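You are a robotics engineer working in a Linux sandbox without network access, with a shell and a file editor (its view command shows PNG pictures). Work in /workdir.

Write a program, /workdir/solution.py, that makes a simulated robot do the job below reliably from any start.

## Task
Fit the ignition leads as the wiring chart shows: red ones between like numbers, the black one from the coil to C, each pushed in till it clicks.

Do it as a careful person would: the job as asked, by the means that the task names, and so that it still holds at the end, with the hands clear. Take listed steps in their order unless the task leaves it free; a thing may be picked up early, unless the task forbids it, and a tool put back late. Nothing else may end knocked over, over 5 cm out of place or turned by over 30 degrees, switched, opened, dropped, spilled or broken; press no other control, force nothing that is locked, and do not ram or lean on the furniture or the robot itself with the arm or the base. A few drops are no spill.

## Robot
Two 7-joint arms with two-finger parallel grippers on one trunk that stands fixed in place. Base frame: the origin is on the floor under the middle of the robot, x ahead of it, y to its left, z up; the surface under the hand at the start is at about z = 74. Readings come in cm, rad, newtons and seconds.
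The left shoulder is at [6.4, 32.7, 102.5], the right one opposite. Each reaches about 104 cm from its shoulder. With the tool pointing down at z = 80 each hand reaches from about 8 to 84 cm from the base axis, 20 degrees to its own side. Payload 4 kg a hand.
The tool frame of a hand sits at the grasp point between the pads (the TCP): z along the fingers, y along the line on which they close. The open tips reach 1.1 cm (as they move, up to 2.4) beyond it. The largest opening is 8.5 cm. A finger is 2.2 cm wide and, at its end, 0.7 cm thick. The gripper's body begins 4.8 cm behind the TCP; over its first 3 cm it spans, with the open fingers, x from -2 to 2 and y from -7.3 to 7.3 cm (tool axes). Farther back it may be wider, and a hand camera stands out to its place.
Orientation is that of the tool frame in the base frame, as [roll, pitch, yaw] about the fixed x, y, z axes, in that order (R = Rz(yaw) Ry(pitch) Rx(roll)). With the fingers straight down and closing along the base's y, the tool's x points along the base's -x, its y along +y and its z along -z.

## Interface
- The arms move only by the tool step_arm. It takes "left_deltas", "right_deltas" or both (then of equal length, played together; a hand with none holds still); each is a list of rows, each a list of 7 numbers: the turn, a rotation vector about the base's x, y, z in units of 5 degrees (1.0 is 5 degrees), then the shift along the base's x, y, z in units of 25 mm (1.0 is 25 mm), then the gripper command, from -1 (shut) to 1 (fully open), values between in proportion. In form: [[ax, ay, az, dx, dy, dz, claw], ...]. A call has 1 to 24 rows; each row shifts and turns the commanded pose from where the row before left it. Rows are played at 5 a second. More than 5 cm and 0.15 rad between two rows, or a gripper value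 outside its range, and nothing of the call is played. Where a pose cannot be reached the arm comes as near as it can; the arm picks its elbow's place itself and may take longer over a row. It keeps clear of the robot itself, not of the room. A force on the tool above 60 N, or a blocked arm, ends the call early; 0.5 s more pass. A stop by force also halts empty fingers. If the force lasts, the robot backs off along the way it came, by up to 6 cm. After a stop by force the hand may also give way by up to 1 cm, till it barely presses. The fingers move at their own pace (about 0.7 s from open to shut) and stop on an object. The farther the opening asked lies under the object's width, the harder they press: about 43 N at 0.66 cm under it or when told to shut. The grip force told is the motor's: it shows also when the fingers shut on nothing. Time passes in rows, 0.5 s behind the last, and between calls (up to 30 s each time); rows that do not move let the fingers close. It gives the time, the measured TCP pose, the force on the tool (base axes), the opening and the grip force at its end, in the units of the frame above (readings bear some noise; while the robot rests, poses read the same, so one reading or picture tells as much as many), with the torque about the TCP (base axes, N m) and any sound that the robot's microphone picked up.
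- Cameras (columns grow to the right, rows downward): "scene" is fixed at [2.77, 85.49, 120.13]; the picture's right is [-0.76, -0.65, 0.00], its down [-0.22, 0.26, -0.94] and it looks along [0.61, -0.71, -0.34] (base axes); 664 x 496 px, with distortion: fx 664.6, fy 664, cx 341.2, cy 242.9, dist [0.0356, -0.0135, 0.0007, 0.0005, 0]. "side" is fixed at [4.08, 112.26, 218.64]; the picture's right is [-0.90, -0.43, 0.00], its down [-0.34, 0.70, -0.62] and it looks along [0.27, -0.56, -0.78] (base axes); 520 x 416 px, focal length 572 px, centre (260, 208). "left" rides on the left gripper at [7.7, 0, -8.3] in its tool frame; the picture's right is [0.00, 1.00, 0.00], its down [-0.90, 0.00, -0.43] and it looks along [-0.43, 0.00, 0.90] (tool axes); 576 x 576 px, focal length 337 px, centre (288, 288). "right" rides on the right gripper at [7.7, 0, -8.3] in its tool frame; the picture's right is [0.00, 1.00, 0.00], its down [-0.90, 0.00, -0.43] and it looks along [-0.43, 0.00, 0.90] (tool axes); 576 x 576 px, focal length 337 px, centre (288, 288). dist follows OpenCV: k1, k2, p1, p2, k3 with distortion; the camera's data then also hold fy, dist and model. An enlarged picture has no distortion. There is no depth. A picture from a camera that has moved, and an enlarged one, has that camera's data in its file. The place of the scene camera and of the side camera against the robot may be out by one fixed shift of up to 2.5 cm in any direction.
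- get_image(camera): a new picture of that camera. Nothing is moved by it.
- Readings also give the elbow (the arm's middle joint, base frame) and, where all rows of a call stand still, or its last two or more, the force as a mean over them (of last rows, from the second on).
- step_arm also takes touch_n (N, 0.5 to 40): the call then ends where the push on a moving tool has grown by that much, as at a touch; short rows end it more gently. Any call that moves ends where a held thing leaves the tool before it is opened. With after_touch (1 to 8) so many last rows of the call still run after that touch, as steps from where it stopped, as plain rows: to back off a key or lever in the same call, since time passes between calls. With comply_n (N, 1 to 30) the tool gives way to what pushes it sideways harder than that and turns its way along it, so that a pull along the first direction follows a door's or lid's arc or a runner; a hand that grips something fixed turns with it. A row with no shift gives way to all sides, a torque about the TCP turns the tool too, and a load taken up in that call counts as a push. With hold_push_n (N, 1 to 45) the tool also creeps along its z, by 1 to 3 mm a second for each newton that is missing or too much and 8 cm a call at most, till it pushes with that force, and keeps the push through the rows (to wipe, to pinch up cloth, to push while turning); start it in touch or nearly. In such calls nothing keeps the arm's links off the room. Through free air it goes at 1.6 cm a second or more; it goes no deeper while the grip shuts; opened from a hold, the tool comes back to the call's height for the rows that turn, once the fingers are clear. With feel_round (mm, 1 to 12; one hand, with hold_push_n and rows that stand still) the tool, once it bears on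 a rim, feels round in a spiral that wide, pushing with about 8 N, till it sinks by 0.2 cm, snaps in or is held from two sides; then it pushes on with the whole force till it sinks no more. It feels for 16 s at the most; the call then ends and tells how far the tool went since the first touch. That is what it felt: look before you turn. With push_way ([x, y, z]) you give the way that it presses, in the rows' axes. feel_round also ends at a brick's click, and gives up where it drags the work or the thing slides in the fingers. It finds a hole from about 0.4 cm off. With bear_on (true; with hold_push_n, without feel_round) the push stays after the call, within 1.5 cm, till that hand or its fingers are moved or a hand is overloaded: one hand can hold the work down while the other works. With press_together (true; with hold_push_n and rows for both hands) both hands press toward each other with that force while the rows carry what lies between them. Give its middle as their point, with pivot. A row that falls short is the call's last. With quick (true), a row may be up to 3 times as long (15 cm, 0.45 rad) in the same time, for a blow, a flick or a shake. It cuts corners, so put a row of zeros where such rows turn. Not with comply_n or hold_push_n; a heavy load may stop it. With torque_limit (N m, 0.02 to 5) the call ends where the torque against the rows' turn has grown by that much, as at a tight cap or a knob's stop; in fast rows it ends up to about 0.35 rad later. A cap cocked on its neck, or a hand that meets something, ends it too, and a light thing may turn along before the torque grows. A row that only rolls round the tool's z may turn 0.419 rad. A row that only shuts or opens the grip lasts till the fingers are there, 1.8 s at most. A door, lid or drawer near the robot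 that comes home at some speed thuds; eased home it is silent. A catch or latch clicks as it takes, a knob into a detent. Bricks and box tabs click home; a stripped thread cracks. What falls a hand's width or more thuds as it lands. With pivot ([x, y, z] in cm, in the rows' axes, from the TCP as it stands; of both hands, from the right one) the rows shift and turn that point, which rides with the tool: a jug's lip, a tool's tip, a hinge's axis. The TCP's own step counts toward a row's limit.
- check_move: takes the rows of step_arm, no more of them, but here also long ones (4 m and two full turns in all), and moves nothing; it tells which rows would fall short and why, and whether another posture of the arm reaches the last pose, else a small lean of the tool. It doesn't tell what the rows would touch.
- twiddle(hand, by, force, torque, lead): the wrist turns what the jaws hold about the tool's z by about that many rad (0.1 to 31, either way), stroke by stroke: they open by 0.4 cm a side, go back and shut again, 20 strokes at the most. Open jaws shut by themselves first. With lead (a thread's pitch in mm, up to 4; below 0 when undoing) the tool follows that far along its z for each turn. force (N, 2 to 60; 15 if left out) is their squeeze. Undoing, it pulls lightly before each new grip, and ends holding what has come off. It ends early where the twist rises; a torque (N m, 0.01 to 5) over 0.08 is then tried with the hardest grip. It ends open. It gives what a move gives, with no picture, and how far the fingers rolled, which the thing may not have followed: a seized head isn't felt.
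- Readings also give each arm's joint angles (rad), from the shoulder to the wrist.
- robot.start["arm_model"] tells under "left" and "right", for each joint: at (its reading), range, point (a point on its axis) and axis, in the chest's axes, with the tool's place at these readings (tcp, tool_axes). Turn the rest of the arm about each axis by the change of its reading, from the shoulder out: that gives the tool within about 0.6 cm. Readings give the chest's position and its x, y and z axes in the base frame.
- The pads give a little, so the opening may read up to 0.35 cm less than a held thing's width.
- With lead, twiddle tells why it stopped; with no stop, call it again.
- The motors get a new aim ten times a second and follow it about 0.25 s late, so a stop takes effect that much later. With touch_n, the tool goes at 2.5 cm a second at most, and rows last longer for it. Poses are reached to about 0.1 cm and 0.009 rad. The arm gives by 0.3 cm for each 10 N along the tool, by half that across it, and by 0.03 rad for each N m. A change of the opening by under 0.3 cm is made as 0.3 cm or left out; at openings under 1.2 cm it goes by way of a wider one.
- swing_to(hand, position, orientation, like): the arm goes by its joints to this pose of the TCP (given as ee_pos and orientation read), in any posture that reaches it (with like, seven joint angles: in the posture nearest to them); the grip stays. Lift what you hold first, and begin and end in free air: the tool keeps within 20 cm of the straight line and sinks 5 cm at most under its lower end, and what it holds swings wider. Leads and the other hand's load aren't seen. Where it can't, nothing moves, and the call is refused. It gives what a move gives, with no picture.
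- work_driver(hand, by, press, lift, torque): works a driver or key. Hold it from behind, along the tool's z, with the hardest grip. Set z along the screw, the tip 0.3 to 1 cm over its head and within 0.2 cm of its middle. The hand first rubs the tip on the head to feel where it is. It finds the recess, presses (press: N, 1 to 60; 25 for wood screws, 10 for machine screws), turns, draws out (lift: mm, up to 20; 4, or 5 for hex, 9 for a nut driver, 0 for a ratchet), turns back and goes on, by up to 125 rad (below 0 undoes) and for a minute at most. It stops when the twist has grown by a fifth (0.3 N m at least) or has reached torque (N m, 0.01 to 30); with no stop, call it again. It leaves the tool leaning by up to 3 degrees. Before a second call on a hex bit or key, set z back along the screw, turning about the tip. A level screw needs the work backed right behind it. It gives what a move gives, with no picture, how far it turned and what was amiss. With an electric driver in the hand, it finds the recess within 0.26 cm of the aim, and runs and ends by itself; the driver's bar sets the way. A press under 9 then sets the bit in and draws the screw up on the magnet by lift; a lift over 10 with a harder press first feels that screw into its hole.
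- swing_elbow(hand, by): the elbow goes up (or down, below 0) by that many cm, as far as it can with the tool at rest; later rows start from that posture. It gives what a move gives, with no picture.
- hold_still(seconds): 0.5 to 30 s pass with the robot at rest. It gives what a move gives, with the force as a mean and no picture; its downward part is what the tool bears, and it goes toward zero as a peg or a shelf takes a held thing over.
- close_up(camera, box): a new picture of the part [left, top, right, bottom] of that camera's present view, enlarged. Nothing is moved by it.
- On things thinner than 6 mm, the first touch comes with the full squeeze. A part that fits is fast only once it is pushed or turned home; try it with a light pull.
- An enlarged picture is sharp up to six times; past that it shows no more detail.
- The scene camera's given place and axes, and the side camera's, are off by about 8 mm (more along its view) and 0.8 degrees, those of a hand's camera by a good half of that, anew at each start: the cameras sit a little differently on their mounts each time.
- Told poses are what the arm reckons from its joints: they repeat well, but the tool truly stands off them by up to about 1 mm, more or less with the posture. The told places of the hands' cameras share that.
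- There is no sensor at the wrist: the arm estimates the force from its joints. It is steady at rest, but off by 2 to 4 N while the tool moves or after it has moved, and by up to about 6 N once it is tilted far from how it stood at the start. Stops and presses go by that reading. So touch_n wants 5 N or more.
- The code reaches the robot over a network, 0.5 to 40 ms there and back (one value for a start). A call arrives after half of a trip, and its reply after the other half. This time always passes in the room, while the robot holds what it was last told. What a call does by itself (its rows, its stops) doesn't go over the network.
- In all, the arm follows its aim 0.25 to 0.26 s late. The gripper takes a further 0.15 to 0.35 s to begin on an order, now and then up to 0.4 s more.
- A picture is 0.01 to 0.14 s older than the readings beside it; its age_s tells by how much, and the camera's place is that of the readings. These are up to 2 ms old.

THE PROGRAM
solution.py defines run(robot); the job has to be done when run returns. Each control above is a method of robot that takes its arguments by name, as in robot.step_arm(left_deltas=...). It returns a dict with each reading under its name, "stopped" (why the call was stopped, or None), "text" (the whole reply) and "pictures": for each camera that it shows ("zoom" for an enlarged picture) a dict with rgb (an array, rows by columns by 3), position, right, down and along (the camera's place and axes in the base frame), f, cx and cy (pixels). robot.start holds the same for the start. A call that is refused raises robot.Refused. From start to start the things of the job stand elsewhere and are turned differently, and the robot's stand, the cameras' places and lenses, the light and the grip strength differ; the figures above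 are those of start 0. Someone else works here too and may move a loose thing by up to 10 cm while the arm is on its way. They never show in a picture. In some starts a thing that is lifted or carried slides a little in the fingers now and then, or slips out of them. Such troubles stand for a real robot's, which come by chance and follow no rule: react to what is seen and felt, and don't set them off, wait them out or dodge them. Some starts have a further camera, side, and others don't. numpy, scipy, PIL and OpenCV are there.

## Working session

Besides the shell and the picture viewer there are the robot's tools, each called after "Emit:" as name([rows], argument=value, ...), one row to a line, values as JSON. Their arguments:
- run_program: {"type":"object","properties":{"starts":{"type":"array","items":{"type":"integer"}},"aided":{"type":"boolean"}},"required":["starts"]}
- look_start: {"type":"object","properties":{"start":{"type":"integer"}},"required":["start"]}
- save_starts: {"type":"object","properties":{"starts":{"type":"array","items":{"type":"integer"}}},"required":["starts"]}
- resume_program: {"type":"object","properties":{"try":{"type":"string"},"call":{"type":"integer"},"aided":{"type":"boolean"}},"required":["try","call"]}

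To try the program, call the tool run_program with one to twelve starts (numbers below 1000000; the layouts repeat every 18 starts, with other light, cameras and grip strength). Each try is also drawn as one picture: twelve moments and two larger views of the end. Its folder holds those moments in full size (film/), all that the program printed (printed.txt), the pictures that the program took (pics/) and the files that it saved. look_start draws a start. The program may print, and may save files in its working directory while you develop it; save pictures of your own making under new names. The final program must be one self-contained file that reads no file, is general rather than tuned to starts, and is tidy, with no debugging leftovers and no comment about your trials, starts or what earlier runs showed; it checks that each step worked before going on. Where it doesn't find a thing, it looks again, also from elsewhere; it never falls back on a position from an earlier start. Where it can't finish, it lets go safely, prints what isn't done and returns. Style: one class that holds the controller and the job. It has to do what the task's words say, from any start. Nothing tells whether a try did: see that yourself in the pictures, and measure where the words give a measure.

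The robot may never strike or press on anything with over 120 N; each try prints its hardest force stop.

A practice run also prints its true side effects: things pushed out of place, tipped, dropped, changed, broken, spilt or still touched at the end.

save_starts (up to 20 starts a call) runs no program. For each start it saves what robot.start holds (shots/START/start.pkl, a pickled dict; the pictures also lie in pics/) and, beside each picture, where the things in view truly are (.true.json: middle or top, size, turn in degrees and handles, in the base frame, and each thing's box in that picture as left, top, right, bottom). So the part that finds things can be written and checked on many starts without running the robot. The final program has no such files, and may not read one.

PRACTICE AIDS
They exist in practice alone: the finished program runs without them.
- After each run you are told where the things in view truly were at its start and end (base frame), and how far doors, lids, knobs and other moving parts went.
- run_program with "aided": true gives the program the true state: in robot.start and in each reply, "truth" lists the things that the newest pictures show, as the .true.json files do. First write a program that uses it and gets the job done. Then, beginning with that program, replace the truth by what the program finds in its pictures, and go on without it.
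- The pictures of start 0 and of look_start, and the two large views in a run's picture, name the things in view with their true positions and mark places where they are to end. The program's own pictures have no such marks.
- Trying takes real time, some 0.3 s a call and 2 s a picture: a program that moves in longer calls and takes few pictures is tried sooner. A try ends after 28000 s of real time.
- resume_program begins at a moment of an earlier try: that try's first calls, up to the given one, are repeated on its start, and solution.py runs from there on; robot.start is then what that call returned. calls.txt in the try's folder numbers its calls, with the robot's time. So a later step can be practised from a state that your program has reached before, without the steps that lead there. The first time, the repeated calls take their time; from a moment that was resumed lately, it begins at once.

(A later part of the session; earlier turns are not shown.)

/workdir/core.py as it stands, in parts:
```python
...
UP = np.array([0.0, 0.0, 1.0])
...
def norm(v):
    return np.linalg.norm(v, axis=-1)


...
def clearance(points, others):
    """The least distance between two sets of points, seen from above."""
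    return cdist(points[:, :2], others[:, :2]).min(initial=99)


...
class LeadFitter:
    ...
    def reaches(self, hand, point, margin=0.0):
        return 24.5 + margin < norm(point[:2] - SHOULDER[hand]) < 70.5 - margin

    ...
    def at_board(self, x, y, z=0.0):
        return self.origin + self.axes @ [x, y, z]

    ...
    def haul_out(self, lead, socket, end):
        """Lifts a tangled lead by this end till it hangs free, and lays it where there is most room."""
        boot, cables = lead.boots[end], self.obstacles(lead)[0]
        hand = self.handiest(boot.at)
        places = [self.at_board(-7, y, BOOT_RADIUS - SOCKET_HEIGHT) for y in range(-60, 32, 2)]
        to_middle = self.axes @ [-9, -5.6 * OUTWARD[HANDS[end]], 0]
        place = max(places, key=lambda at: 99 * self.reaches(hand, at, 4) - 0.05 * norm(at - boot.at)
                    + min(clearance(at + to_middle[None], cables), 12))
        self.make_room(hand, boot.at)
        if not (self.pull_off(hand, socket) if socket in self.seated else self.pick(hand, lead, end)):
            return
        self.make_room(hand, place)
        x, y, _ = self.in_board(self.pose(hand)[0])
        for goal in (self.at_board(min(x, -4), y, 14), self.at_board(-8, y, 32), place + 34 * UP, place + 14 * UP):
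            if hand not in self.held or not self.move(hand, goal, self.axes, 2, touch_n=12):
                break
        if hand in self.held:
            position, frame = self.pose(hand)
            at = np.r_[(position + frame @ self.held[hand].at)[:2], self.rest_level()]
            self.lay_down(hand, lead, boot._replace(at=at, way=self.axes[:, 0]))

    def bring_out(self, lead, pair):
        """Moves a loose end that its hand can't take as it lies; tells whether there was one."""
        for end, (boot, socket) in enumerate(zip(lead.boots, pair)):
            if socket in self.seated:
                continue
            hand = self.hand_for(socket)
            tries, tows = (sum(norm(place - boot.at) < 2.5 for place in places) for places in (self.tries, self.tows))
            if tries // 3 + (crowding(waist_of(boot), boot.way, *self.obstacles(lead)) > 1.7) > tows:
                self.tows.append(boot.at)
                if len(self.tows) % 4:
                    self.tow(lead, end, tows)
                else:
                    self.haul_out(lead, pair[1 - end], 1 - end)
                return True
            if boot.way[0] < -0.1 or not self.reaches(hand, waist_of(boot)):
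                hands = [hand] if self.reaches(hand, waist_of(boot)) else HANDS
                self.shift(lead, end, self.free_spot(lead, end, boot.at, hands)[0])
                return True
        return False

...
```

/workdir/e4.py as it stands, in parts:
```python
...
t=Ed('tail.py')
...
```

```bash
cd /workdir && python3 - <<'E'
s=open('core.py').read()
def rep(a,b):
    global s
    assert s.count(a)==1,(s.count(a),a)
    s=s.replace(a,b)
rep('''        place = max(places, key=lambda at: 99 * self.reaches(hand, at, 4) - 0.05 * norm(at - boot.at)
                    + min(clearance(at + to_middle[None], cables), 12))
''','''        place = max(places, key=lambda at: (
            self.reaches(hand, at, 8), min(clearance(at + to_middle[None], cables), 12) - 0.05 * norm(at - boot.at)))
''')
rep("self.at_board(-8, y, 32), place + 34 * UP, place + 14 * UP)","self.at_board(-12, y, 29), place + 31 * UP, place + 14 * UP)")
rep('''        """Moves a loose end that its hand can't take as it lies; tells whether there was one."""
''','''        """Moves a loose end that its hand can't take as it lies; tells whether there was one.

        Where towing doesn't help, the whole lead is taken out by its other end.
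        """
''')
open('core.py','w').write(s)
E
awk 'length>120' core.py; python3 -m pyflakes core.py; python3 - <<'E'
import ast,re
src=open('/workdir/core.py').read(); t=ast.parse(src)
names=[n.name for n in ast.walk(t) if isinstance(n,(ast.FunctionDef,ast.ClassDef))]
names+=[x.id for n in t.body if isinstance(n,ast.Assign) for tg in n.targets for x in ast.walk(tg) if isinstance(x,ast.Name)]
names+=[a.asname or a.name for n in t.body if isinstance(n,(ast.Import,ast.ImportFrom)) for a in n.names]
print('unused',[n for n in names if len(re.findall(r'\b'+n+r'\b',src))<2])
print([l for l in src.splitlines() if re.search(r'truth|open\(|pickle|imwrite|TODO|print\(',l)])
E
cp core.py core_047.py; cp core.py solution.py; wc -l solution.py
```

```text
unused ['__init__']
['                print("Starting the step anew:", trouble)', '                print(f"Not done: no boot is home in the {socket.part} socket at y = {socket.y:+.0f} cm on the board.")']
1615 solution.py
python3.13: No module named pyflakes
```

Emit:
run_program(starts=[500,501,502,503,504,505,506,507,508])

```text
start 500: the program ran to its end; ended at 542 s after 515 calls; force stops 0; side effects: none; picture: runs/047_start500/film.png
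truly, at the start (base frame, cm): coil lead middle [38.5, 33.0, 74.4]; short black lead boot middle [48.3, 37.4, 74.8], turned -97.0 degrees; short black lead boot middle [47.0, 26.3, 74.8], turned -97.0 degrees; plug lead middle [29.8, 7.4, 74.5]; short red lead boot middle [42.9, 6.8, 74.8], turned -116.0 degrees; long red lead boot middle [37.1, -2.8, 74.8], turned -115.0 degrees; plug lead middle [35.9, -6.1, 74.4]; short red lead boot middle [47.1, 0.3, 74.8], turned -85.0 degrees; long red lead boot middle [47.7, -10.9, 74.8], turned -85.0 degrees; plug lead middle [30.7, -24.3, 74.4]; short red lead boot middle [38.6, -14.1, 74.8], turned -62.0 degrees; long red lead boot middle [43.4, -24.3, 74.8], turned -62.0 degrees; plug lead middle [45.4, -36.2, 74.4]; short red lead boot middle [58.1, -38.2, 74.8], turned -124.0 degrees; long red lead boot middle [51.6, -47.3, 74.8], turned -124.0 degrees; wiring chart middle [84.4, -5.9, 87.3], turned -94.0 degrees
truly, at the end (base frame, cm): coil lead middle [44.4, 17.2, 78.1]; short black lead boot middle [53.6, 22.5, 79.0], turned -90.0 degrees; short black lead boot middle [53.6, 11.9, 79.0], turned -91.0 degrees; plug lead middle [42.5, 0.2, 77.0]; short red lead boot middle [53.6, 8.8, 79.0], turned -90.0 degrees; long red lead boot middle [53.2, -8.4, 79.0], turned -91.0 degrees; plug lead middle [43.8, -7.2, 77.3]; short red lead boot middle [53.6, 5.8, 79.0], turned -90.0 degrees; long red lead boot middle [53.1, -20.4, 79.0], turned -91.0 degrees; plug lead middle [42.2, -7.1, 77.4]; short red lead boot middle [53.6, -0.2, 79.0], turned -90.0 degrees; long red lead boot middle [53.2, -14.5, 79.0], turned -90.0 degrees; plug lead middle [44.5, -11.7, 78.4]; short red lead boot middle [53.6, 2.8, 79.0],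 turned -89.0 degrees; long red lead boot middle [53.1, -26.4, 79.0], turned -91.0 degrees; wiring chart middle [84.4, -5.9, 87.3], turned -94.0 degrees

start 501: the program ran to its end; ended at 546 s after 519 calls; force stops 0; side effects: none; picture: runs/047_start501/film.png
truly, at the start (base frame, cm): coil lead middle [49.6, 14.6, 74.4]; short black lead boot middle [58.3, 21.0, 74.8], turned -84.0 degrees; short black lead boot middle [59.4, 9.9, 74.8], turned -84.0 degrees; plug lead middle [39.4, -1.3, 74.6]; short red lead boot middle [51.3, 3.3, 74.8], turned -93.0 degrees; long red lead boot middle [50.5, -7.4, 74.9], turned -91.0 degrees; plug lead middle [44.9, -7.3, 74.4]; short red lead boot middle [56.7, -2.3, 74.8], turned -92.0 degrees; long red lead boot middle [56.0, -13.5, 74.8], turned -92.0 degrees; plug lead middle [41.4, -19.2, 74.4]; short red lead boot middle [54.3, -20.4, 74.8], turned -119.0 degrees; long red lead boot middle [48.2, -29.8, 74.8], turned -120.0 degrees; plug lead middle [37.2, -43.0, 74.4]; short red lead boot middle [48.3, -36.5, 74.8], turned -84.0 degrees; long red lead boot middle [49.0, -47.6, 74.8], turned -84.0 degrees
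truly, at the end (base frame, cm): coil lead middle [54.4, 12.2, 78.1]; short black lead boot middle [63.6, 17.5, 79.0], turned -90.0 degrees; short black lead boot middle [63.6, 6.8, 79.0], turned -91.0 degrees; plug lead middle [52.1, -12.3, 77.8]; short red lead boot middle [63.5, -5.2, 79.0], turned -88.0 degrees; long red lead boot middle [63.2, -19.5, 79.0], turned -90.0 degrees; plug lead middle [52.6, -4.6, 76.8]; short red lead boot middle [63.6, 3.8, 79.0], turned -90.0 degrees; long red lead boot middle [63.2, -13.5, 79.0], turned -90.0 degrees; plug lead middle [54.5, -16.8, 77.8]; short red lead boot middle [63.6, -2.3, 79.0], turned -87.0 degrees; long red lead boot middle [63.2, -31.4, 79.0], turned -91.0 degrees; plug lead middle [53.6, -12.2, 78.5]; short red lead boot middle [63.6, 0.8, 79.0], turned -88.0 degrees; long red lead boot middle [63.2, -25.5, 79.0], turned -91.0 degrees; wiring chart middle [93.4, -13.5, 87.3], turned -91.0 degrees

start 502: the program ran to its end; ended at 595 s after 558 calls; force stops 0; side effects: none; picture: runs/047_start502/film.png
truly, at the start (base frame, cm): coil lead middle [47.3, 27.1, 74.4]; short black lead boot middle [58.0, 29.0, 74.8], turned -111.0 degrees; short black lead boot middle [54.0, 18.6, 74.8], turned -111.0 degrees; plug lead middle [40.4, 6.7, 74.4]; short red lead boot middle [51.6, 13.2, 74.8], turned -84.0 degrees; long red lead boot middle [52.2, 2.0, 74.8], turned -84.0 degrees; plug lead middle [47.0, -21.3, 74.4]; short red lead boot middle [58.0, -15.4, 74.8], turned -87.0 degrees; long red lead boot middle [59.1, -26.4, 74.8], turned -89.0 degrees; plug lead middle [48.4, -22.0, 74.6]; short red lead boot middle [61.7, -22.1, 74.8], turned -113.0 degrees; long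 red lead boot middle [55.8, -31.8, 74.9], turned -112.0 degrees; plug lead middle [42.2, -38.1, 74.4]; short red lead boot middle [55.1, -37.8, 74.8], turned -113.0 degrees; long red lead boot middle [50.2, -47.9, 74.8], turned -113.0 degrees
truly, at the end (base frame, cm): coil lead middle [54.3, 12.1, 78.1]; short black lead boot middle [63.6, 17.5, 79.0], turned -89.0 degrees; short black lead boot middle [63.5, 6.8, 79.0], turned -90.0 degrees; plug lead middle [52.4, -4.6, 77.6]; short red lead boot middle [63.6, 3.8, 79.0], turned -90.0 degrees; long red lead boot middle [63.2, -13.5, 79.0], turned -90.0 degrees; plug lead middle [53.8, -12.2, 77.5]; short red lead boot middle [63.6, 0.8, 79.0], turned -89.0 degrees; long red lead boot middle [63.2, -25.4, 79.0], turned -91.0 degrees; plug lead middle [52.3, -12.1, 77.0]; short red lead boot middle [63.6, -5.2, 79.0], turned -90.0 degrees; long red lead boot middle [63.2, -19.5, 79.0], turned -91.0 degrees; plug lead middle [54.4, -16.8, 78.4]; short red lead boot middle [63.5, -2.2, 79.0], turned -87.0 degrees; long red lead boot middle [63.1, -31.4, 79.0], turned -91.0 degrees; wiring chart middle [93.5, -9.6, 87.3], turned -87.0 degrees

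start 503: the program ran to its end; ended at 532 s after 513 calls; force stops 0; side effects: none; picture: runs/047_start503/film.png
truly, at the start (base frame, cm): coil lead middle [45.6, 39.3, 74.4]; short black lead boot middle [56.4, 38.2, 74.8], turned -127.0 degrees; short black lead boot middle [49.6, 29.2, 74.8], turned -127.0 degrees; plug lead middle [31.2, 17.9, 74.7]; short red lead boot middle [41.5, 24.2, 74.8], turned -82.0 degrees; long red lead boot middle [42.7, 18.4, 74.9], turned -60.0 degrees; plug lead middle [34.3, 8.7, 74.4]; short red lead boot middle [47.1, 7.3, 74.8], turned -121.0 degrees; long red lead boot middle [41.0, -2.2, 74.8], turned -121.0 degrees; plug lead middle [32.5, -20.2, 74.4]; short red lead boot middle [39.7, -9.5, 74.8], turned -59.0 degrees; long red lead boot middle [45.2, -19.3, 74.8], turned -59.0 degrees; plug lead middle [46.3, -41.0, 74.4]; short red lead boot middle [55.1, -31.6, 74.8], turned -68.0 degrees; long red lead boot middle [58.9, -42.2, 74.8], turned -68.0 degrees
truly, at the end (base frame, cm): coil lead middle [44.4, 22.1, 78.2]; short black lead boot middle [53.6, 27.5, 79.0], turned -90.0 degrees; short black lead boot middle [53.6, 16.8, 79.0], turned -90.0 degrees; plug lead middle [42.4, 5.4, 77.3]; short red lead boot middle [53.6, 13.8, 79.0], turned -90.0 degrees; long red lead boot middle [53.2, -3.5, 79.0], turned -90.0 degrees; plug lead middle [43.9, -2.3, 77.4]; short red lead boot middle [53.6, 10.8, 79.0], turned -89.0 degrees; long red lead boot middle [53.2, -15.5, 79.0], turned -91.0 degrees; plug lead middle [42.2, -2.1, 77.5]; short red lead boot middle [53.6, 4.8, 79.0], turned -90.0 degrees; long red lead boot middle [53.2, -9.5, 79.0], turned -90.0 degrees; plug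 lead middle [44.6, -6.7, 78.4]; short red lead boot middle [53.6, 7.8, 79.0], turned -88.0 degrees; long red lead boot middle [53.2, -21.5, 79.0], turned -91.0 degrees; wiring chart middle [85.0, 7.3, 87.3], turned -87.0 degrees

start 504: the program ran to its end; ended at 514 s after 499 calls; force stops 0; side effects: none; picture: runs/047_start504/film.png
truly, at the start (base frame, cm): coil lead middle [59.3, 51.1, 74.4]; short black lead boot middle [68.5, 56.6, 74.8], turned -90.0 degrees; short black lead boot middle [68.5, 45.4, 74.8], turned -90.0 degrees; plug lead middle [46.7, 24.2, 74.4]; short red lead boot middle [57.5, 31.2, 74.8], turned -82.0 degrees; long red lead boot middle [58.7, 20.0, 74.8], turned -82.0 degrees; plug lead middle [46.2, 9.7, 74.4]; short red lead boot middle [57.9, 15.0, 74.8], turned -90.0 degrees; long red lead boot middle [57.4, 3.8, 74.8], turned -90.0 degrees; plug lead middle [36.6, -0.3, 74.6]; short red lead boot middle [47.2, 7.6, 74.9], turned -75.0 degrees; long red lead boot middle [48.6, -4.1, 74.8], turned -79.0 degrees; plug lead middle [34.9, -19.0, 74.3]; short red lead boot middle [47.2, -15.2, 74.8], turned -98.0 degrees; long red lead boot middle [45.3, -26.3, 74.8], turned -98.0 degrees
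truly, at the end (base frame, cm): coil lead middle [54.4, 32.0, 78.1]; short black lead boot middle [63.6, 37.5, 79.0], turned -89.0 degrees; short black lead boot middle [63.6, 26.8, 79.0], turned -90.0 degrees; plug lead middle [52.4, 15.2, 77.3]; short red lead boot middle [63.6, 23.8, 79.0], turned -89.0 degrees; long red lead boot middle [63.2, 6.5, 79.0], turned -90.0 degrees; plug lead middle [52.3, 7.6, 76.7]; short red lead boot middle [63.6, 14.8, 79.0], turned -89.0 degrees; long red lead boot middle [63.2, 0.5, 79.0], turned -90.0 degrees; plug lead middle [53.8, 8.3, 77.7]; short red lead boot middle [63.6, 20.8, 79.0], turned -89.0 degrees; long red lead boot middle [63.2, -5.4, 79.0], turned -91.0 degrees; plug lead middle [54.5, 3.2, 78.4]; short red lead boot middle [63.6, 17.8, 79.0], turned -89.0 degrees; long red lead boot middle [63.2, -11.5, 79.0], turned -91.0 degrees; wiring chart middle [93.1, 10.9, 87.3], turned -95.0 degrees

start 505: the program ran to its end; ended at 500 s after 498 calls; force stops 0; side effects: none; picture: runs/047_start505/film.png
truly, at the start (base frame, cm): coil lead middle [27.3, 27.0, 74.4]; short black lead boot middle [37.1, 31.5, 74.8], turned -97.0 degrees; short black lead boot middle [35.8, 20.4, 74.8], turned -97.0 degrees; plug lead middle [26.5, 20.9, 74.6]; short red lead boot middle [38.1, 26.4, 74.8], turned -89.0 degrees; long red lead boot middle [37.9, 15.7, 74.8], turned -88.0 degrees; plug lead middle [28.0, 8.3, 74.4]; short red lead boot middle [40.8, 9.7, 74.8], turned -108.0 degrees; long red lead boot middle [36.9, -0.8, 74.8], turned -108.0 degrees; plug lead middle [28.4, -8.9, 74.4]; short red lead boot middle [41.0, -6.7, 74.8], turned -105.0 degrees; long red lead boot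 middle [37.8, -17.4, 74.8], turned -104.0 degrees; plug lead middle [41.7, -33.1, 74.4]; short red lead boot middle [52.8, -26.6, 74.8], turned -84.0 degrees; long red lead boot middle [53.6, -37.7, 74.8], turned -84.0 degrees; wiring chart middle [79.6, -1.8, 87.3], turned -90.0 degrees
truly, at the end (base frame, cm): coil lead middle [39.4, 27.3, 78.1]; short black lead boot middle [48.6, 32.5, 79.0], turned -91.0 degrees; short black lead boot middle [48.6, 21.8, 79.0], turned -90.0 degrees; plug lead middle [37.5, 11.3, 77.2]; short red lead boot middle [48.6, 18.8, 79.0], turned -91.0 degrees; long red lead boot middle [48.2, 1.6, 79.0], turned -91.0 degrees; plug lead middle [39.5, -1.4, 77.5]; short red lead boot middle [48.6, 12.8, 79.0], turned -88.0 degrees; long red lead boot middle [48.1, -16.4, 79.0], turned -92.0 degrees; plug lead middle [38.2, -0.4, 77.2]; short red lead boot middle [48.6, 9.7, 79.0], turned -87.0 degrees; long red lead boot middle [48.2, -4.5, 79.0], turned -90.0 degrees; plug lead middle [38.6, 2.7, 78.3]; short red lead boot middle [48.5, 15.8, 79.0], turned -88.0 degrees; long red lead boot middle [48.1, -10.5, 79.0], turned -90.0 degrees; wiring chart middle [79.6, -1.8, 87.3], turned -90.0 degrees

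start 506: the program ran to its end; ended at 475 s after 464 calls; force stops 0; side effects: none; picture: runs/047_start506/film.png
truly, at the start (base frame, cm): coil lead middle [29.4, 31.7, 74.4]; short black lead boot middle [40.2, 31.9, 74.8], turned -120.0 degrees; short black lead boot middle [34.6, 22.2, 74.8], turned -120.0 degrees; plug lead middle [31.5, 0.5, 74.4]; short red lead boot middle [42.7, 6.9, 74.8], turned -85.0 degrees; long red lead boot middle [43.3, -4.3, 74.8], turned -85.0 degrees; plug lead middle [34.2, -2.6, 74.6]; short red lead boot middle [46.5, 1.5, 74.8], turned -95.0 degrees; long red lead boot middle [44.6, -9.6, 74.8], turned -95.0 degrees; plug lead middle [32.3, -15.9, 74.4]; short red lead boot middle [45.1, -17.8, 74.8], turned -123.0 degrees; long red lead boot middle [38.5, -27.0, 74.8], turned -123.0 degrees; plug lead middle [41.9, -42.9, 74.4]; short red lead boot middle [51.1, -33.8, 74.8], turned -70.0 degrees; long red lead boot middle [54.5, -44.4, 74.8], turned -70.0 degrees
truly, at the end (base frame, cm): coil lead middle [44.4, 17.2, 78.1]; short black lead boot middle [53.6, 22.5, 79.0], turned -90.0 degrees; short black lead boot middle [53.6, 11.8, 79.0], turned -91.0 degrees; plug lead middle [42.4, 0.5, 77.0]; short red lead boot middle [53.5, 8.8, 79.0], turned -91.0 degrees; long red lead boot middle [53.2, -8.5, 79.0], turned -90.0 degrees; plug lead middle [42.2, -7.2, 77.2]; short red lead boot middle [53.6, -0.2, 79.0], turned -90.0 degrees; long red lead boot middle [53.1, -14.5, 79.0], turned -91.0 degrees; plug lead middle [43.7, -7.2, 78.0]; short red lead boot middle [53.6, 5.8, 79.0], turned -89.0 degrees; long red lead boot middle [53.2, -20.4, 79.0], turned -91.0 degrees; plug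 lead middle [44.6, -11.7, 78.5]; short red lead boot middle [53.6, 2.8, 79.0], turned -89.0 degrees; long red lead boot middle [53.2, -26.5, 79.0], turned -91.0 degrees; wiring chart middle [81.7, -6.7, 87.3], turned -91.0 degrees

start 507: the program ran to its end; ended at 577 s after 567 calls; force stops 0; side effects: none; picture: runs/047_start507/film.png
truly, at the start (base frame, cm): coil lead middle [52.3, 34.7, 74.4]; short black lead boot middle [63.1, 35.2, 74.8], turned -118.0 degrees; short black lead boot middle [57.8, 25.3, 74.8], turned -118.0 degrees; plug lead middle [40.4, 13.2, 74.6]; short red lead boot middle [53.0, 16.7, 74.8], turned -99.0 degrees; long red lead boot middle [50.2, 4.7, 74.9], turned -102.0 degrees; plug lead middle [46.9, 5.4, 74.4]; short red lead boot middle [59.7, 7.3, 74.8], turned -106.0 degrees; long red lead boot middle [56.1, -3.4, 74.8], turned -106.0 degrees; plug lead middle [45.5, -19.3, 74.4]; short red lead boot middle [58.1, -16.6, 74.8], turned -103.0 degrees; long red lead boot middle [55.2, -27.4, 74.8], turned -103.0 degrees; plug lead middle [50.3, -41.8, 74.4]; short red lead boot middle [60.5, -33.9, 74.8], turned -77.0 degrees; long red lead boot middle [62.6, -45.0, 74.8], turned -77.0 degrees
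truly, at the end (base frame, cm): coil lead middle [54.4, 17.1, 78.1]; short black lead boot middle [63.6, 22.5, 79.0], turned -90.0 degrees; short black lead boot middle [63.6, 11.8, 79.0], turned -90.0 degrees; plug lead middle [53.7, -7.3, 77.6]; short red lead boot middle [63.6, 5.8, 79.0], turned -89.0 degrees; long red lead boot middle [63.2, -20.4, 79.0], turned -91.0 degrees; plug lead middle [52.4, -6.9, 76.9]; short red lead boot middle [63.6, -0.2, 79.0], turned -90.0 degrees; long red lead boot middle [63.2, -14.5, 79.0], turned -90.0 degrees; plug lead middle [54.6, -11.8, 77.5]; short red lead boot middle [63.6, 2.8, 79.0], turned -88.0 degrees; long red lead boot middle [63.2, -26.4, 79.0], turned -91.0 degrees; plug lead middle [52.4, 0.5, 77.6]; short red lead boot middle [63.6, 8.8, 79.0], turned -90.0 degrees; long red lead boot middle [63.2, -8.4, 79.0], turned -91.0 degrees; wiring chart middle [94.0, -2.7, 87.3], turned -86.0 degrees

start 508: the program ran to its end; ended at 461 s after 468 calls; force stops 0; side effects: none; picture: runs/047_start508/film.png
truly, at the start (base frame, cm): coil lead middle [33.8, 37.7, 74.4]; short black lead boot middle [42.6, 43.8, 74.8], turned -86.0 degrees; short black lead boot middle [43.3, 32.7, 74.8], turned -86.0 degrees; plug lead middle [26.4, 7.0, 74.5]; short red lead boot middle [34.7, 16.6, 74.8], turned -63.0 degrees; long red lead boot middle [38.0, 8.7, 74.9], turned -51.0 degrees; plug lead middle [37.2, 7.5, 74.4]; short red lead boot middle [49.9, 9.4, 74.8], turned -107.0 degrees; long red lead boot middle [46.4, -1.3, 74.8], turned -105.0 degrees; plug lead middle [37.4, -13.2, 74.4]; short red lead boot middle [49.0, -7.6, 74.8], turned -89.0 degrees; long red lead boot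 middle [48.8, -18.8, 74.8], turned -89.0 degrees; plug lead middle [41.0, -28.1, 74.4]; short red lead boot middle [53.9, -27.2, 74.8], turned -110.0 degrees; long red lead boot middle [49.6, -37.5, 74.8], turned -110.0 degrees
truly, at the end (base frame, cm): coil lead middle [44.4, 27.1, 78.1]; short black lead boot middle [53.6, 32.5, 79.0], turned -90.0 degrees; short black lead boot middle [53.6, 21.8, 79.0], turned -90.0 degrees; plug lead middle [42.4, 10.4, 77.2]; short red lead boot middle [53.6, 18.8, 79.0], turned -89.0 degrees; long red lead boot middle [53.2, 1.5, 79.0], turned -91.0 degrees; plug lead middle [42.3, 2.8, 76.8]; short red lead boot middle [53.6, 9.8, 79.0], turned -90.0 degrees; long red lead boot middle [53.1, -4.5, 79.0], turned -90.0 degrees; plug lead middle [43.7, 2.8, 77.9]; short red lead boot middle [53.6, 15.8, 79.0], turned -88.0 degrees; long red lead boot middle [53.2, -10.4, 79.0], turned -91.0 degrees; plug lead middle [44.5, -1.8, 78.4]; short red lead boot middle [53.6, 12.8, 79.0], turned -88.0 degrees; long red lead boot middle [53.2, -16.5, 79.0], turned -90.0 degrees; wiring chart middle [84.3, 5.8, 87.3], turned -85.0 degrees
```

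```bash
cd /workdir; cmp core.py solution.py && echo same
```

```text
same
```

Emit:
run_program(starts=[509,510,511,512,513,514,515,516,517])

```text
start 509: the program ran to its end; ended at 532 s after 531 calls; force stops 0; side effects: none; picture: runs/048_start509/film.png
truly, at the start (base frame, cm): coil lead middle [27.1, 25.6, 74.4]; short black lead boot middle [34.7, 33.4, 74.8], turned -76.0 degrees; short black lead boot middle [37.5, 22.5, 74.8], turned -75.0 degrees; plug lead middle [32.0, 4.3, 74.4]; short red lead boot middle [38.8, 15.1, 74.8], turned -56.0 degrees; long red lead boot middle [43.6, 7.2, 74.8], turned -47.0 degrees; plug lead middle [36.2, 5.4, 74.6]; short red lead boot middle [47.7, 10.8, 74.8], turned -89.0 degrees; long red lead boot middle [47.9, 0.5, 74.9], turned -86.0 degrees; plug lead middle [35.2, -11.7, 74.4]; short red lead boot middle [46.7, -5.9, 74.8], turned -88.0 degrees; long red lead boot middle [46.7, -17.1, 74.8], turned -88.0 degrees; plug lead middle [40.8, -37.3, 74.4]; short red lead boot middle [50.0, -28.2, 74.8], turned -70.0 degrees; long red lead boot middle [53.4, -38.8, 74.8], turned -70.0 degrees
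truly, at the end (base frame, cm): coil lead middle [44.4, 27.2, 78.1]; short black lead boot middle [53.6, 32.5, 79.0], turned -91.0 degrees; short black lead boot middle [53.6, 21.8, 79.0], turned -91.0 degrees; plug lead middle [42.5, 10.4, 77.1]; short red lead boot middle [53.6, 18.8, 79.0], turned -90.0 degrees; long red lead boot middle [53.2, 1.5, 79.0], turned -90.0 degrees; plug lead middle [43.7, 2.8, 77.7]; short red lead boot middle [53.6, 15.8, 79.0], turned -88.0 degrees; long red lead boot middle [53.2, -10.4, 79.0], turned -91.0 degrees; plug lead middle [42.2, 3.0, 77.3]; short red lead boot middle [53.6, 9.8, 79.0], turned -90.0 degrees; long red lead boot middle [53.2, -4.5, 79.0], turned -91.0 degrees; plug lead middle [44.5, -1.6, 78.4]; short red lead boot middle [53.6, 12.8, 79.0], turned -89.0 degrees; long red lead boot middle [53.1, -16.4, 79.0], turned -91.0 degrees; wiring chart middle [84.2, 2.3, 87.3], turned -96.0 degrees

start 510: the program ran to its end; ended at 595 s after 564 calls; force stops 0; side effects: none; picture: runs/048_start510/film.png
truly, at the start (base frame, cm): coil lead middle [46.1, 27.7, 74.4]; short black lead boot middle [56.9, 26.7, 74.8], turned -126.0 degrees; short black lead boot middle [50.3, 17.7, 74.8], turned -126.0 degrees; plug lead middle [40.2, 7.7, 74.4]; short red lead boot middle [52.6, 11.0, 74.8], turned -100.0 degrees; long red lead boot middle [50.3, 0.0, 74.8], turned -100.0 degrees; plug lead middle [48.1, -9.3, 74.4]; short red lead boot middle [60.0, -4.4, 74.8], turned -93.0 degrees; long red lead boot middle [59.1, -15.6, 74.8], turned -92.0 degrees; plug lead middle [41.7, -12.8, 74.6]; short red lead boot middle [54.3, -12.0, 74.8], turned -109.0 degrees; long red lead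 boot middle [50.9, -21.1, 74.8], turned -106.0 degrees; plug lead middle [42.1, -27.0, 74.4]; short red lead boot middle [54.6, -29.9, 74.8], turned -127.0 degrees; long red lead boot middle [47.5, -38.5, 74.8], turned -127.0 degrees
truly, at the end (base frame, cm): coil lead middle [54.4, 22.3, 78.1]; short black lead boot middle [63.6, 27.5, 79.0], turned -91.0 degrees; short black lead boot middle [63.6, 16.9, 79.0], turned -91.0 degrees; plug lead middle [52.4, 5.2, 77.5]; short red lead boot middle [63.6, 13.8, 79.0], turned -90.0 degrees; long red lead boot middle [63.2, -3.5, 79.0], turned -90.0 degrees; plug lead middle [52.3, -2.3, 76.4]; short red lead boot middle [63.5, 4.8, 79.0], turned -90.0 degrees; long red lead boot middle [63.2, -9.5, 79.0], turned -90.0 degrees; plug lead middle [54.6, -7.2, 77.9]; short red lead boot middle [63.6, 7.7, 79.0], turned -87.0 degrees; long red lead boot middle [63.1, -21.4, 79.0], turned -91.0 degrees; plug lead middle [53.7, -2.2, 77.8]; short red lead boot middle [63.6, 10.8, 79.0], turned -89.0 degrees; long red lead boot middle [63.1, -15.4, 79.0], turned -91.0 degrees; wiring chart middle [94.4, -2.5, 87.3], turned -89.0 degrees

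start 511: the program ran to its end; ended at 524 s after 495 calls; force stops 0; side effects: none; picture: runs/048_start511/film.png
truly, at the start (base frame, cm): coil lead middle [47.8, 26.2, 74.4]; short black lead boot middle [56.0, 33.2, 74.8], turned -81.0 degrees; short black lead boot middle [57.8, 22.1, 74.8], turned -81.0 degrees; plug lead middle [40.1, 8.8, 74.4]; short red lead boot middle [51.1, 15.5, 74.8], turned -83.0 degrees; long red lead boot middle [52.0, 4.4, 74.8], turned -83.0 degrees; plug lead middle [48.5, 6.0, 74.6]; short red lead boot middle [60.6, 10.4, 74.8], turned -94.0 degrees; long red lead boot middle [59.4, -0.6, 74.8], turned -94.0 degrees; plug lead middle [40.3, -14.6, 74.6]; short red lead boot middle [50.0, -6.5, 74.8], turned -75.0 degrees; long red lead boot middle [52.8, -16.8, 74.8], turned -73.0 degrees; plug lead middle [47.3, -18.2, 74.4]; short red lead boot middle [58.8, -12.5, 74.8], turned -88.0 degrees; long red lead boot middle [58.8, -23.7, 74.8], turned -88.0 degrees
truly, at the end (base frame, cm): coil lead middle [54.4, 27.2, 78.0]; short black lead boot middle [63.6, 32.5, 79.0], turned -89.0 degrees; short black lead boot middle [63.6, 21.9, 79.0], turned -92.0 degrees; plug lead middle [52.6, 10.4, 76.6]; short red lead boot middle [63.6, 18.8, 79.0], turned -91.0 degrees; long red lead boot middle [63.2, 1.5, 79.0], turned -90.0 degrees; plug lead middle [52.3, 2.8, 76.8]; short red lead boot middle [63.6, 9.8, 79.0], turned -91.0 degrees; long red lead boot middle [63.2, -4.5, 79.0], turned -91.0 degrees; plug lead middle [54.6, -1.1, 78.1]; short red lead boot middle [63.6, 12.8, 79.0], turned -88.0 degrees; long red lead boot middle [63.2, -16.4, 79.0], turned -91.0 degrees; plug lead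 middle [54.2, 1.8, 78.1]; short red lead boot middle [63.6, 15.8, 79.0], turned -89.0 degrees; long red lead boot middle [63.2, -10.5, 79.0], turned -90.0 degrees; wiring chart middle [92.5, -0.6, 87.3], turned -92.0 degrees

start 512: the program ran to its end; ended at 497 s after 478 calls; force stops 0; side effects: none; picture: runs/048_start512/film.png
truly, at the start (base frame, cm): coil lead middle [45.4, 46.1, 74.4]; short black lead boot middle [56.2, 46.9, 74.8], turned -117.0 degrees; short black lead boot middle [51.2, 36.9, 74.8], turned -117.0 degrees; plug lead middle [34.9, 29.7, 74.4]; short red lead boot middle [47.7, 30.2, 74.8], turned -112.0 degrees; long red lead boot middle [43.1, 20.0, 74.8], turned -112.0 degrees; plug lead middle [40.8, 15.4, 74.7]; short red lead boot middle [52.0, 20.4, 74.8], turned -87.0 degrees; long red lead boot middle [52.1, 9.2, 74.8], turned -87.0 degrees; plug lead middle [43.0, -6.4, 74.4]; short red lead boot middle [54.7, -0.9, 74.8], turned -89.0 degrees; long red lead boot middle [54.3, -12.1, 74.8], turned -89.0 degrees; plug lead middle [45.0, -26.4, 74.4]; short red lead boot middle [54.5, -17.7, 74.8], turned -72.0 degrees; long red lead boot middle [57.5, -28.5, 74.8], turned -72.0 degrees
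truly, at the end (base frame, cm): coil lead middle [49.4, 32.1, 78.2]; short black lead boot middle [58.6, 37.5, 79.0], turned -90.0 degrees; short black lead boot middle [58.6, 26.8, 79.0], turned -89.0 degrees; plug lead middle [47.4, 15.2, 77.5]; short red lead boot middle [58.6, 23.8, 79.0], turned -90.0 degrees; long red lead boot middle [58.1, 6.5, 79.0], turned -90.0 degrees; plug lead middle [47.4, 8.9, 77.2]; short red lead boot middle [58.6, 14.8, 79.0], turned -90.0 degrees; long red lead boot middle [58.1, 0.5, 79.0], turned -90.0 degrees; plug lead middle [49.5, 3.3, 77.9]; short red lead boot middle [58.6, 17.7, 79.0], turned -88.0 degrees; long red lead boot middle [58.2, -11.5, 79.0], turned -91.0 degrees; plug lead middle [48.7, 7.9, 78.5]; short red lead boot middle [58.6, 20.8, 79.0], turned -89.0 degrees; long red lead boot middle [58.2, -5.5, 79.0], turned -90.0 degrees; wiring chart middle [90.0, 4.2, 87.3], turned -89.0 degrees

start 513: the program ran to its end; ended at 586 s after 578 calls; force stops 0; side effects: none; picture: runs/048_start513/film.png
truly, at the start (base frame, cm): coil lead middle [38.5, 24.9, 74.4]; short black lead boot middle [46.3, 32.3, 74.8], turned -78.0 degrees; short black lead boot middle [48.7, 21.4, 74.8], turned -77.0 degrees; plug lead middle [37.2, 11.0, 74.4]; short red lead boot middle [49.9, 12.8, 74.8], turned -107.0 degrees; long red lead boot middle [46.3, 2.2, 74.8], turned -107.0 degrees; plug lead middle [32.8, -11.0, 74.4]; short red lead boot middle [44.1, -4.7, 74.8], turned -85.0 degrees; long red lead boot middle [44.5, -15.9, 74.8], turned -85.0 degrees; plug lead middle [37.2, -26.7, 74.4]; short red lead boot middle [48.9, -22.5, 74.8], turned -97.0 degrees; long red lead boot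 middle [48.5, -33.6, 74.8], turned -97.0 degrees; plug lead middle [33.3, -31.7, 74.6]; short red lead boot middle [45.7, -29.7, 74.8], turned -104.0 degrees; long red lead boot middle [43.4, -38.5, 74.8], turned -97.0 degrees
truly, at the end (base frame, cm): coil lead middle [44.3, 12.1, 78.2]; short black lead boot middle [53.5, 17.5, 79.0], turned -89.0 degrees; short black lead boot middle [53.5, 6.8, 79.0], turned -90.0 degrees; plug lead middle [44.5, -16.9, 78.3]; short red lead boot middle [53.6, -2.2, 79.0], turned -88.0 degrees; long red lead boot middle [53.2, -31.5, 79.0], turned -91.0 degrees; plug lead middle [42.5, -4.5, 77.0]; short red lead boot middle [53.6, 3.8, 79.0], turned -90.0 degrees; long red lead boot middle [53.2, -13.5, 79.0], turned -90.0 degrees; plug lead middle [42.2, -12.3, 77.2]; short red lead boot middle [53.6, -5.2, 79.0], turned -90.0 degrees; long red lead boot middle [53.1, -19.5, 79.0], turned -90.0 degrees; plug lead middle [43.7, -12.0, 77.6]; short red lead boot middle [53.6, 0.8, 79.0], turned -89.0 degrees; long red lead boot middle [53.1, -25.4, 79.0], turned -91.0 degrees; wiring chart middle [84.7, -3.3, 87.3], turned -87.0 degrees

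start 514: the program ran to its end; ended at 509 s after 502 calls; force stops 0; side effects: none; picture: runs/048_start514/film.png
truly, at the start (base frame, cm): coil lead middle [43.1, 44.2, 74.4]; short black lead boot middle [53.9, 44.1, 74.8], turned -122.0 degrees; short black lead boot middle [47.9, 34.6, 74.8], turned -122.0 degrees; plug lead middle [35.4, 19.2, 74.4]; short red lead boot middle [47.8, 22.7, 74.8], turned -99.0 degrees; long red lead boot middle [45.6, 11.7, 74.8], turned -99.0 degrees; plug lead middle [33.5, -3.1, 74.5]; short red lead boot middle [42.8, 6.3, 74.8], turned -69.0 degrees; long red lead boot middle [46.0, -5.9, 75.0], turned -73.0 degrees; plug lead middle [34.1, -5.5, 74.7]; short red lead boot middle [45.6, -10.8, 74.8], turned -141.0 degrees; long red lead boot middle [37.3, -17.9, 74.9], turned -138.0 degrees; plug lead middle [30.1, -35.6, 74.4]; short red lead boot middle [39.6, -27.0, 74.8], turned -72.0 degrees; long red lead boot middle [42.6, -37.8, 74.8], turned -72.0 degrees
truly, at the end (base frame, cm): coil lead middle [44.4, 22.1, 78.2]; short black lead boot middle [53.6, 27.5, 79.0], turned -89.0 degrees; short black lead boot middle [53.6, 16.8, 79.0], turned -90.0 degrees; plug lead middle [42.4, 5.2, 77.4]; short red lead boot middle [53.6, 13.8, 79.0], turned -91.0 degrees; long red lead boot middle [53.2, -3.5, 79.0], turned -90.0 degrees; plug lead middle [44.7, -6.7, 77.5]; short red lead boot middle [53.6, 7.7, 79.0], turned -88.0 degrees; long red lead boot middle [53.2, -21.5, 79.0], turned -91.0 degrees; plug lead middle [42.2, -2.1, 77.3]; short red lead boot middle [53.6, 4.8, 79.0], turned -89.0 degrees; long red lead boot middle [53.2, -9.5, 79.0], turned -90.0 degrees; plug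 lead middle [43.7, -2.2, 78.2]; short red lead boot middle [53.6, 10.8, 79.0], turned -89.0 degrees; long red lead boot middle [53.2, -15.5, 79.0], turned -90.0 degrees; wiring chart middle [82.5, -8.1, 87.3], turned -90.0 degrees

start 515: the program ran to its end; ended at 469 s after 480 calls; force stops 0; side effects: none; picture: runs/048_start515/film.png
truly, at the start (base frame, cm): coil lead middle [36.3, 26.9, 74.4]; short black lead boot middle [47.1, 26.0, 74.8], turned -126.0 degrees; short black lead boot middle [40.6, 16.9, 74.8], turned -126.0 degrees; plug lead middle [25.5, 7.9, 74.4]; short red lead boot middle [38.2, 10.7, 74.8], turned -102.0 degrees; long red lead boot middle [35.2, -0.2, 74.8], turned -101.0 degrees; plug lead middle [37.9, 0.4, 74.4]; short red lead boot middle [49.9, 5.2, 74.8], turned -93.0 degrees; long red lead boot middle [48.9, -6.0, 74.8], turned -93.0 degrees; plug lead middle [34.8, -17.5, 74.4]; short red lead boot middle [46.0, -11.2, 74.8], turned -85.0 degrees; long red lead boot middle [46.5, -22.4, 74.8], turned -85.0 degrees; plug lead middle [33.8, -25.1, 74.6]; short red lead boot middle [45.1, -19.3, 74.8], turned -87.0 degrees; long red lead boot middle [45.6, -29.3, 74.8], turned -83.0 degrees
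truly, at the end (base frame, cm): coil lead middle [44.4, 22.3, 78.1]; short black lead boot middle [53.6, 27.5, 79.0], turned -90.0 degrees; short black lead boot middle [53.6, 16.8, 79.0], turned -91.0 degrees; plug lead middle [43.8, -2.1, 77.6]; short red lead boot middle [53.6, 10.8, 79.0], turned -91.0 degrees; long red lead boot middle [53.2, -15.4, 79.0], turned -91.0 degrees; plug lead middle [42.4, -2.3, 76.6]; short red lead boot middle [53.6, 4.8, 79.0], turned -90.0 degrees; long red lead boot middle [53.2, -9.5, 79.0], turned -90.0 degrees; plug lead middle [44.5, -6.7, 78.4]; short red lead boot middle [53.6, 7.8, 79.0], turned -89.0 degrees; long red lead boot middle [53.2, -21.5, 79.0], turned -91.0 degrees; plug lead middle [42.3, 5.3, 77.6]; short red lead boot middle [53.6, 13.8, 79.0], turned -89.0 degrees; long red lead boot middle [53.2, -3.5, 79.0], turned -90.0 degrees; wiring chart middle [83.3, -7.5, 87.3], turned -90.0 degrees

start 516: the program ran to its end; ended at 589 s after 584 calls; force stops 0; side effects: none; picture: runs/048_start516/film.png
truly, at the start (base frame, cm): coil lead middle [33.8, 35.6, 74.4]; short black lead boot middle [44.5, 34.6, 74.8], turned -127.0 degrees; short black lead boot middle [37.9, 25.6, 74.8], turned -126.0 degrees; plug lead middle [24.0, 9.5, 74.4]; short red lead boot middle [34.9, 16.3, 74.8], turned -83.0 degrees; long red lead boot middle [35.9, 5.2, 74.8], turned -83.0 degrees; plug lead middle [26.9, -7.0, 74.4]; short red lead boot middle [38.0, -0.5, 74.8], turned -84.0 degrees; long red lead boot middle [38.7, -11.6, 74.8], turned -84.0 degrees; plug lead middle [29.1, -13.2, 74.6]; short red lead boot middle [40.0, -6.7, 74.8], turned -85.0 degrees; long red lead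 boot middle [41.2, -17.9, 74.8], turned -86.0 degrees; plug lead middle [41.7, -36.9, 74.4]; short red lead boot middle [54.6, -35.9, 74.8], turned -110.0 degrees; long red lead boot middle [50.3, -46.2, 74.8], turned -110.0 degrees; wiring chart middle [80.5, -7.3, 87.3], turned -92.0 degrees
truly, at the end (base frame, cm): coil lead middle [39.4, 17.1, 78.2]; short black lead boot middle [48.6, 22.5, 79.0], turned -90.0 degrees; short black lead boot middle [48.6, 11.8, 79.0], turned -90.0 degrees; plug lead middle [37.4, 0.4, 77.5]; short red lead boot middle [48.6, 8.8, 79.0], turned -90.0 degrees; long red lead boot middle [48.2, -8.5, 79.0], turned -90.0 degrees; plug lead middle [37.3, -7.1, 77.0]; short red lead boot middle [48.6, -0.2, 79.0], turned -89.0 degrees; long red lead boot middle [48.2, -14.5, 79.0], turned -90.0 degrees; plug lead middle [39.5, -11.9, 77.8]; short red lead boot middle [48.6, 2.8, 79.0], turned -88.0 degrees; long red lead boot middle [48.2, -26.4, 79.0], turned -91.0 degrees; plug lead middle [38.6, -7.4, 78.2]; short red lead boot middle [48.6, 5.7, 79.0], turned -87.0 degrees; long red lead boot middle [48.2, -20.5, 79.0], turned -90.0 degrees; wiring chart middle [80.5, -7.3, 87.3], turned -92.0 degrees

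start 517: the program ran to its end; ended at 479 s after 470 calls; force stops 0; side effects: none; picture: runs/048_start517/film.png
truly, at the start (base frame, cm): coil lead middle [26.8, 43.5, 74.4]; short black lead boot middle [37.5, 44.8, 74.8], turned -114.0 degrees; short black lead boot middle [33.0, 34.6, 74.8], turned -114.0 degrees; plug lead middle [27.6, 17.4, 74.4]; short red lead boot middle [40.5, 17.1, 74.8], turned -116.0 degrees; long red lead boot middle [35.2, 7.2, 74.8], turned -116.0 degrees; plug lead middle [33.0, -5.4, 74.4]; short red lead boot middle [45.1, -1.6, 74.8], turned -98.0 degrees; long red lead boot middle [43.5, -12.6, 74.8], turned -97.0 degrees; plug lead middle [26.2, -5.8, 74.6]; short red lead boot middle [38.9, -6.3, 74.8], turned -117.0 degrees; long red lead boot middle [33.7, -16.2, 74.8], turned -117.0 degrees; plug lead middle [26.6, -21.7, 74.4]; short red lead boot middle [39.5, -21.4, 74.8], turned -113.0 degrees; long red lead boot middle [34.7, -31.6, 74.8], turned -113.0 degrees; wiring chart middle [80.4, 4.3, 87.3], turned -90.0 degrees
truly, at the end (base frame, cm): coil lead middle [39.4, 27.2, 78.1]; short black lead boot middle [48.6, 32.5, 79.0], turned -90.0 degrees; short black lead boot middle [48.6, 21.8, 79.0], turned -91.0 degrees; plug lead middle [37.4, 10.4, 77.6]; short red lead boot middle [48.6, 18.8, 79.0], turned -90.0 degrees; long red lead boot middle [48.2, 1.5, 79.0], turned -90.0 degrees; plug lead middle [39.7, 1.5, 77.0]; short red lead boot middle [48.6, 15.8, 79.0], turned -88.0 degrees; long red lead boot middle [48.2, -10.5, 79.0], turned -91.0 degrees; plug lead middle [39.9, -2.1, 77.7]; short red lead boot middle [48.6, 12.8, 78.9], turned -92.0 degrees; long red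 lead boot middle [48.1, -16.4, 79.0], turned -91.0 degrees; plug lead middle [37.1, 2.6, 78.0]; short red lead boot middle [48.6, 9.8, 79.0], turned -89.0 degrees; long red lead boot middle [48.1, -4.5, 79.0], turned -90.0 degrees; wiring chart middle [80.4, 4.3, 87.3], turned -90.0 degrees
```

```bash
cd /workdir; cmp core.py solution.py && echo same; ls runs/048_start510; head -c 400 runs/048_start510/calls.txt; echo; for d in runs/047_* runs/048_*; do echo "$(basename $d) printed=$(wc -c < $d/printed.txt) left=$(grep -c 'left the tool' $d/calls.txt) blocked=$(grep -c 'blocked' $d/calls.txt) touch=$(grep -c 'as much as' $d/calls.txt) thud=$(grep -c thud $d/calls.txt)"; done
```

```text
same
calls.txt
film
film.png
pics
printed.txt
solution.py
1 13.7 s swing_to
2 25.6 s swing_to
3 26.4 s step_arm
4 26.4 s get_image
5 26.4 s get_image
6 28.3 s step_arm
7 28.3 s get_image
8 28.4 s get_image
9 30.3 s step_arm
10 30.3 s get_image
11 30.3 s get_image
12 33.1 s step_arm
13 33.1 s close_up
14 33.2 s close_up
15 34.8 s step_arm
16 34.9 s close_up
17 35.0 s close_up
18 37.5 s step_arm
19 37.6 s close_up
20 37.6 s close_up
21 37.6 s close_up
22 3
047_start500 printed=0 left=0 blocked=0 touch=0 thud=0
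047_start501 printed=0 left=0 blocked=0 touch=0 thud=0
047_start502 printed=0 left=0 blocked=0 touch=0 thud=0
047_start503 printed=0 left=0 blocked=0 touch=0 thud=0
047_start504 printed=0 left=0 blocked=0 touch=0 thud=0
047_start505 printed=0 left=0 blocked=0 touch=0 thud=0
047_start506 printed=0 left=0 blocked=0 touch=0 thud=0
047_start507 printed=0 left=0 blocked=0 touch=0 thud=0
047_start508 printed=0 left=0 blocked=0 touch=0 thud=0
048_start509 printed=0 left=0 blocked=0 touch=0 thud=0
048_start510 printed=0 left=0 blocked=0 touch=0 thud=0
048_start511 printed=0 left=0 blocked=0 touch=0 thud=0
048_start512 printed=0 left=0 blocked=0 touch=0 thud=0
048_start513 printed=0 left=0 blocked=0 touch=0 thud=0
048_start514 printed=0 left=0 blocked=0 touch=0 thud=0
048_start515 printed=0 left=0 blocked=0 touch=0 thud=0
048_start516 printed=0 left=0 blocked=0 touch=0 thud=0
048_start517 printed=0 left=0 blocked=0 touch=0 thud=0
```

View /workdir/runs/048_start517/film.png

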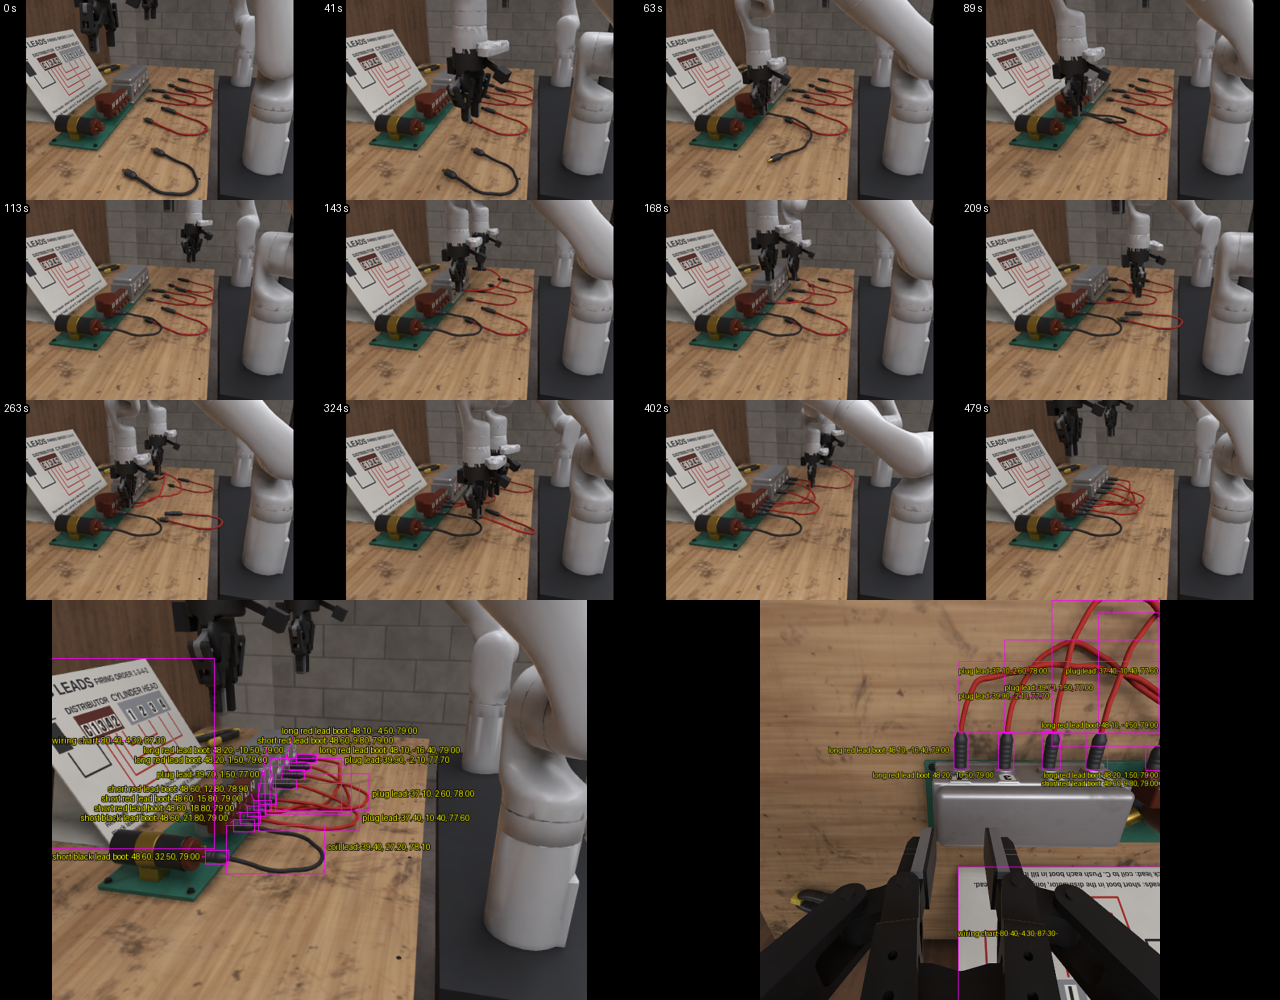

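```bash
cd /workdir && for p in 'left the tool' 'MISSED' 'blocked'; do echo "$p:"; grep -c "$p" runs/042_*/log.txt runs/043_*/log.txt | grep -v ':0'; done; cmp solution.py runs/048_start517/solution.py && cmp solution.py runs/047_start500/solution.py && echo "solution.py is the tested file"
```

```text
left the tool:
runs/042_start404/log.txt:1
runs/042_start405/log.txt:1
runs/042_start408/log.txt:2
runs/043_start413/log.txt:1
MISSED:
runs/042_start407/log.txt:1
runs/043_start412/log.txt:1
runs/043_start417/log.txt:1
blocked:
runs/043_start417/log.txt:1
solution.py is the tested file
```

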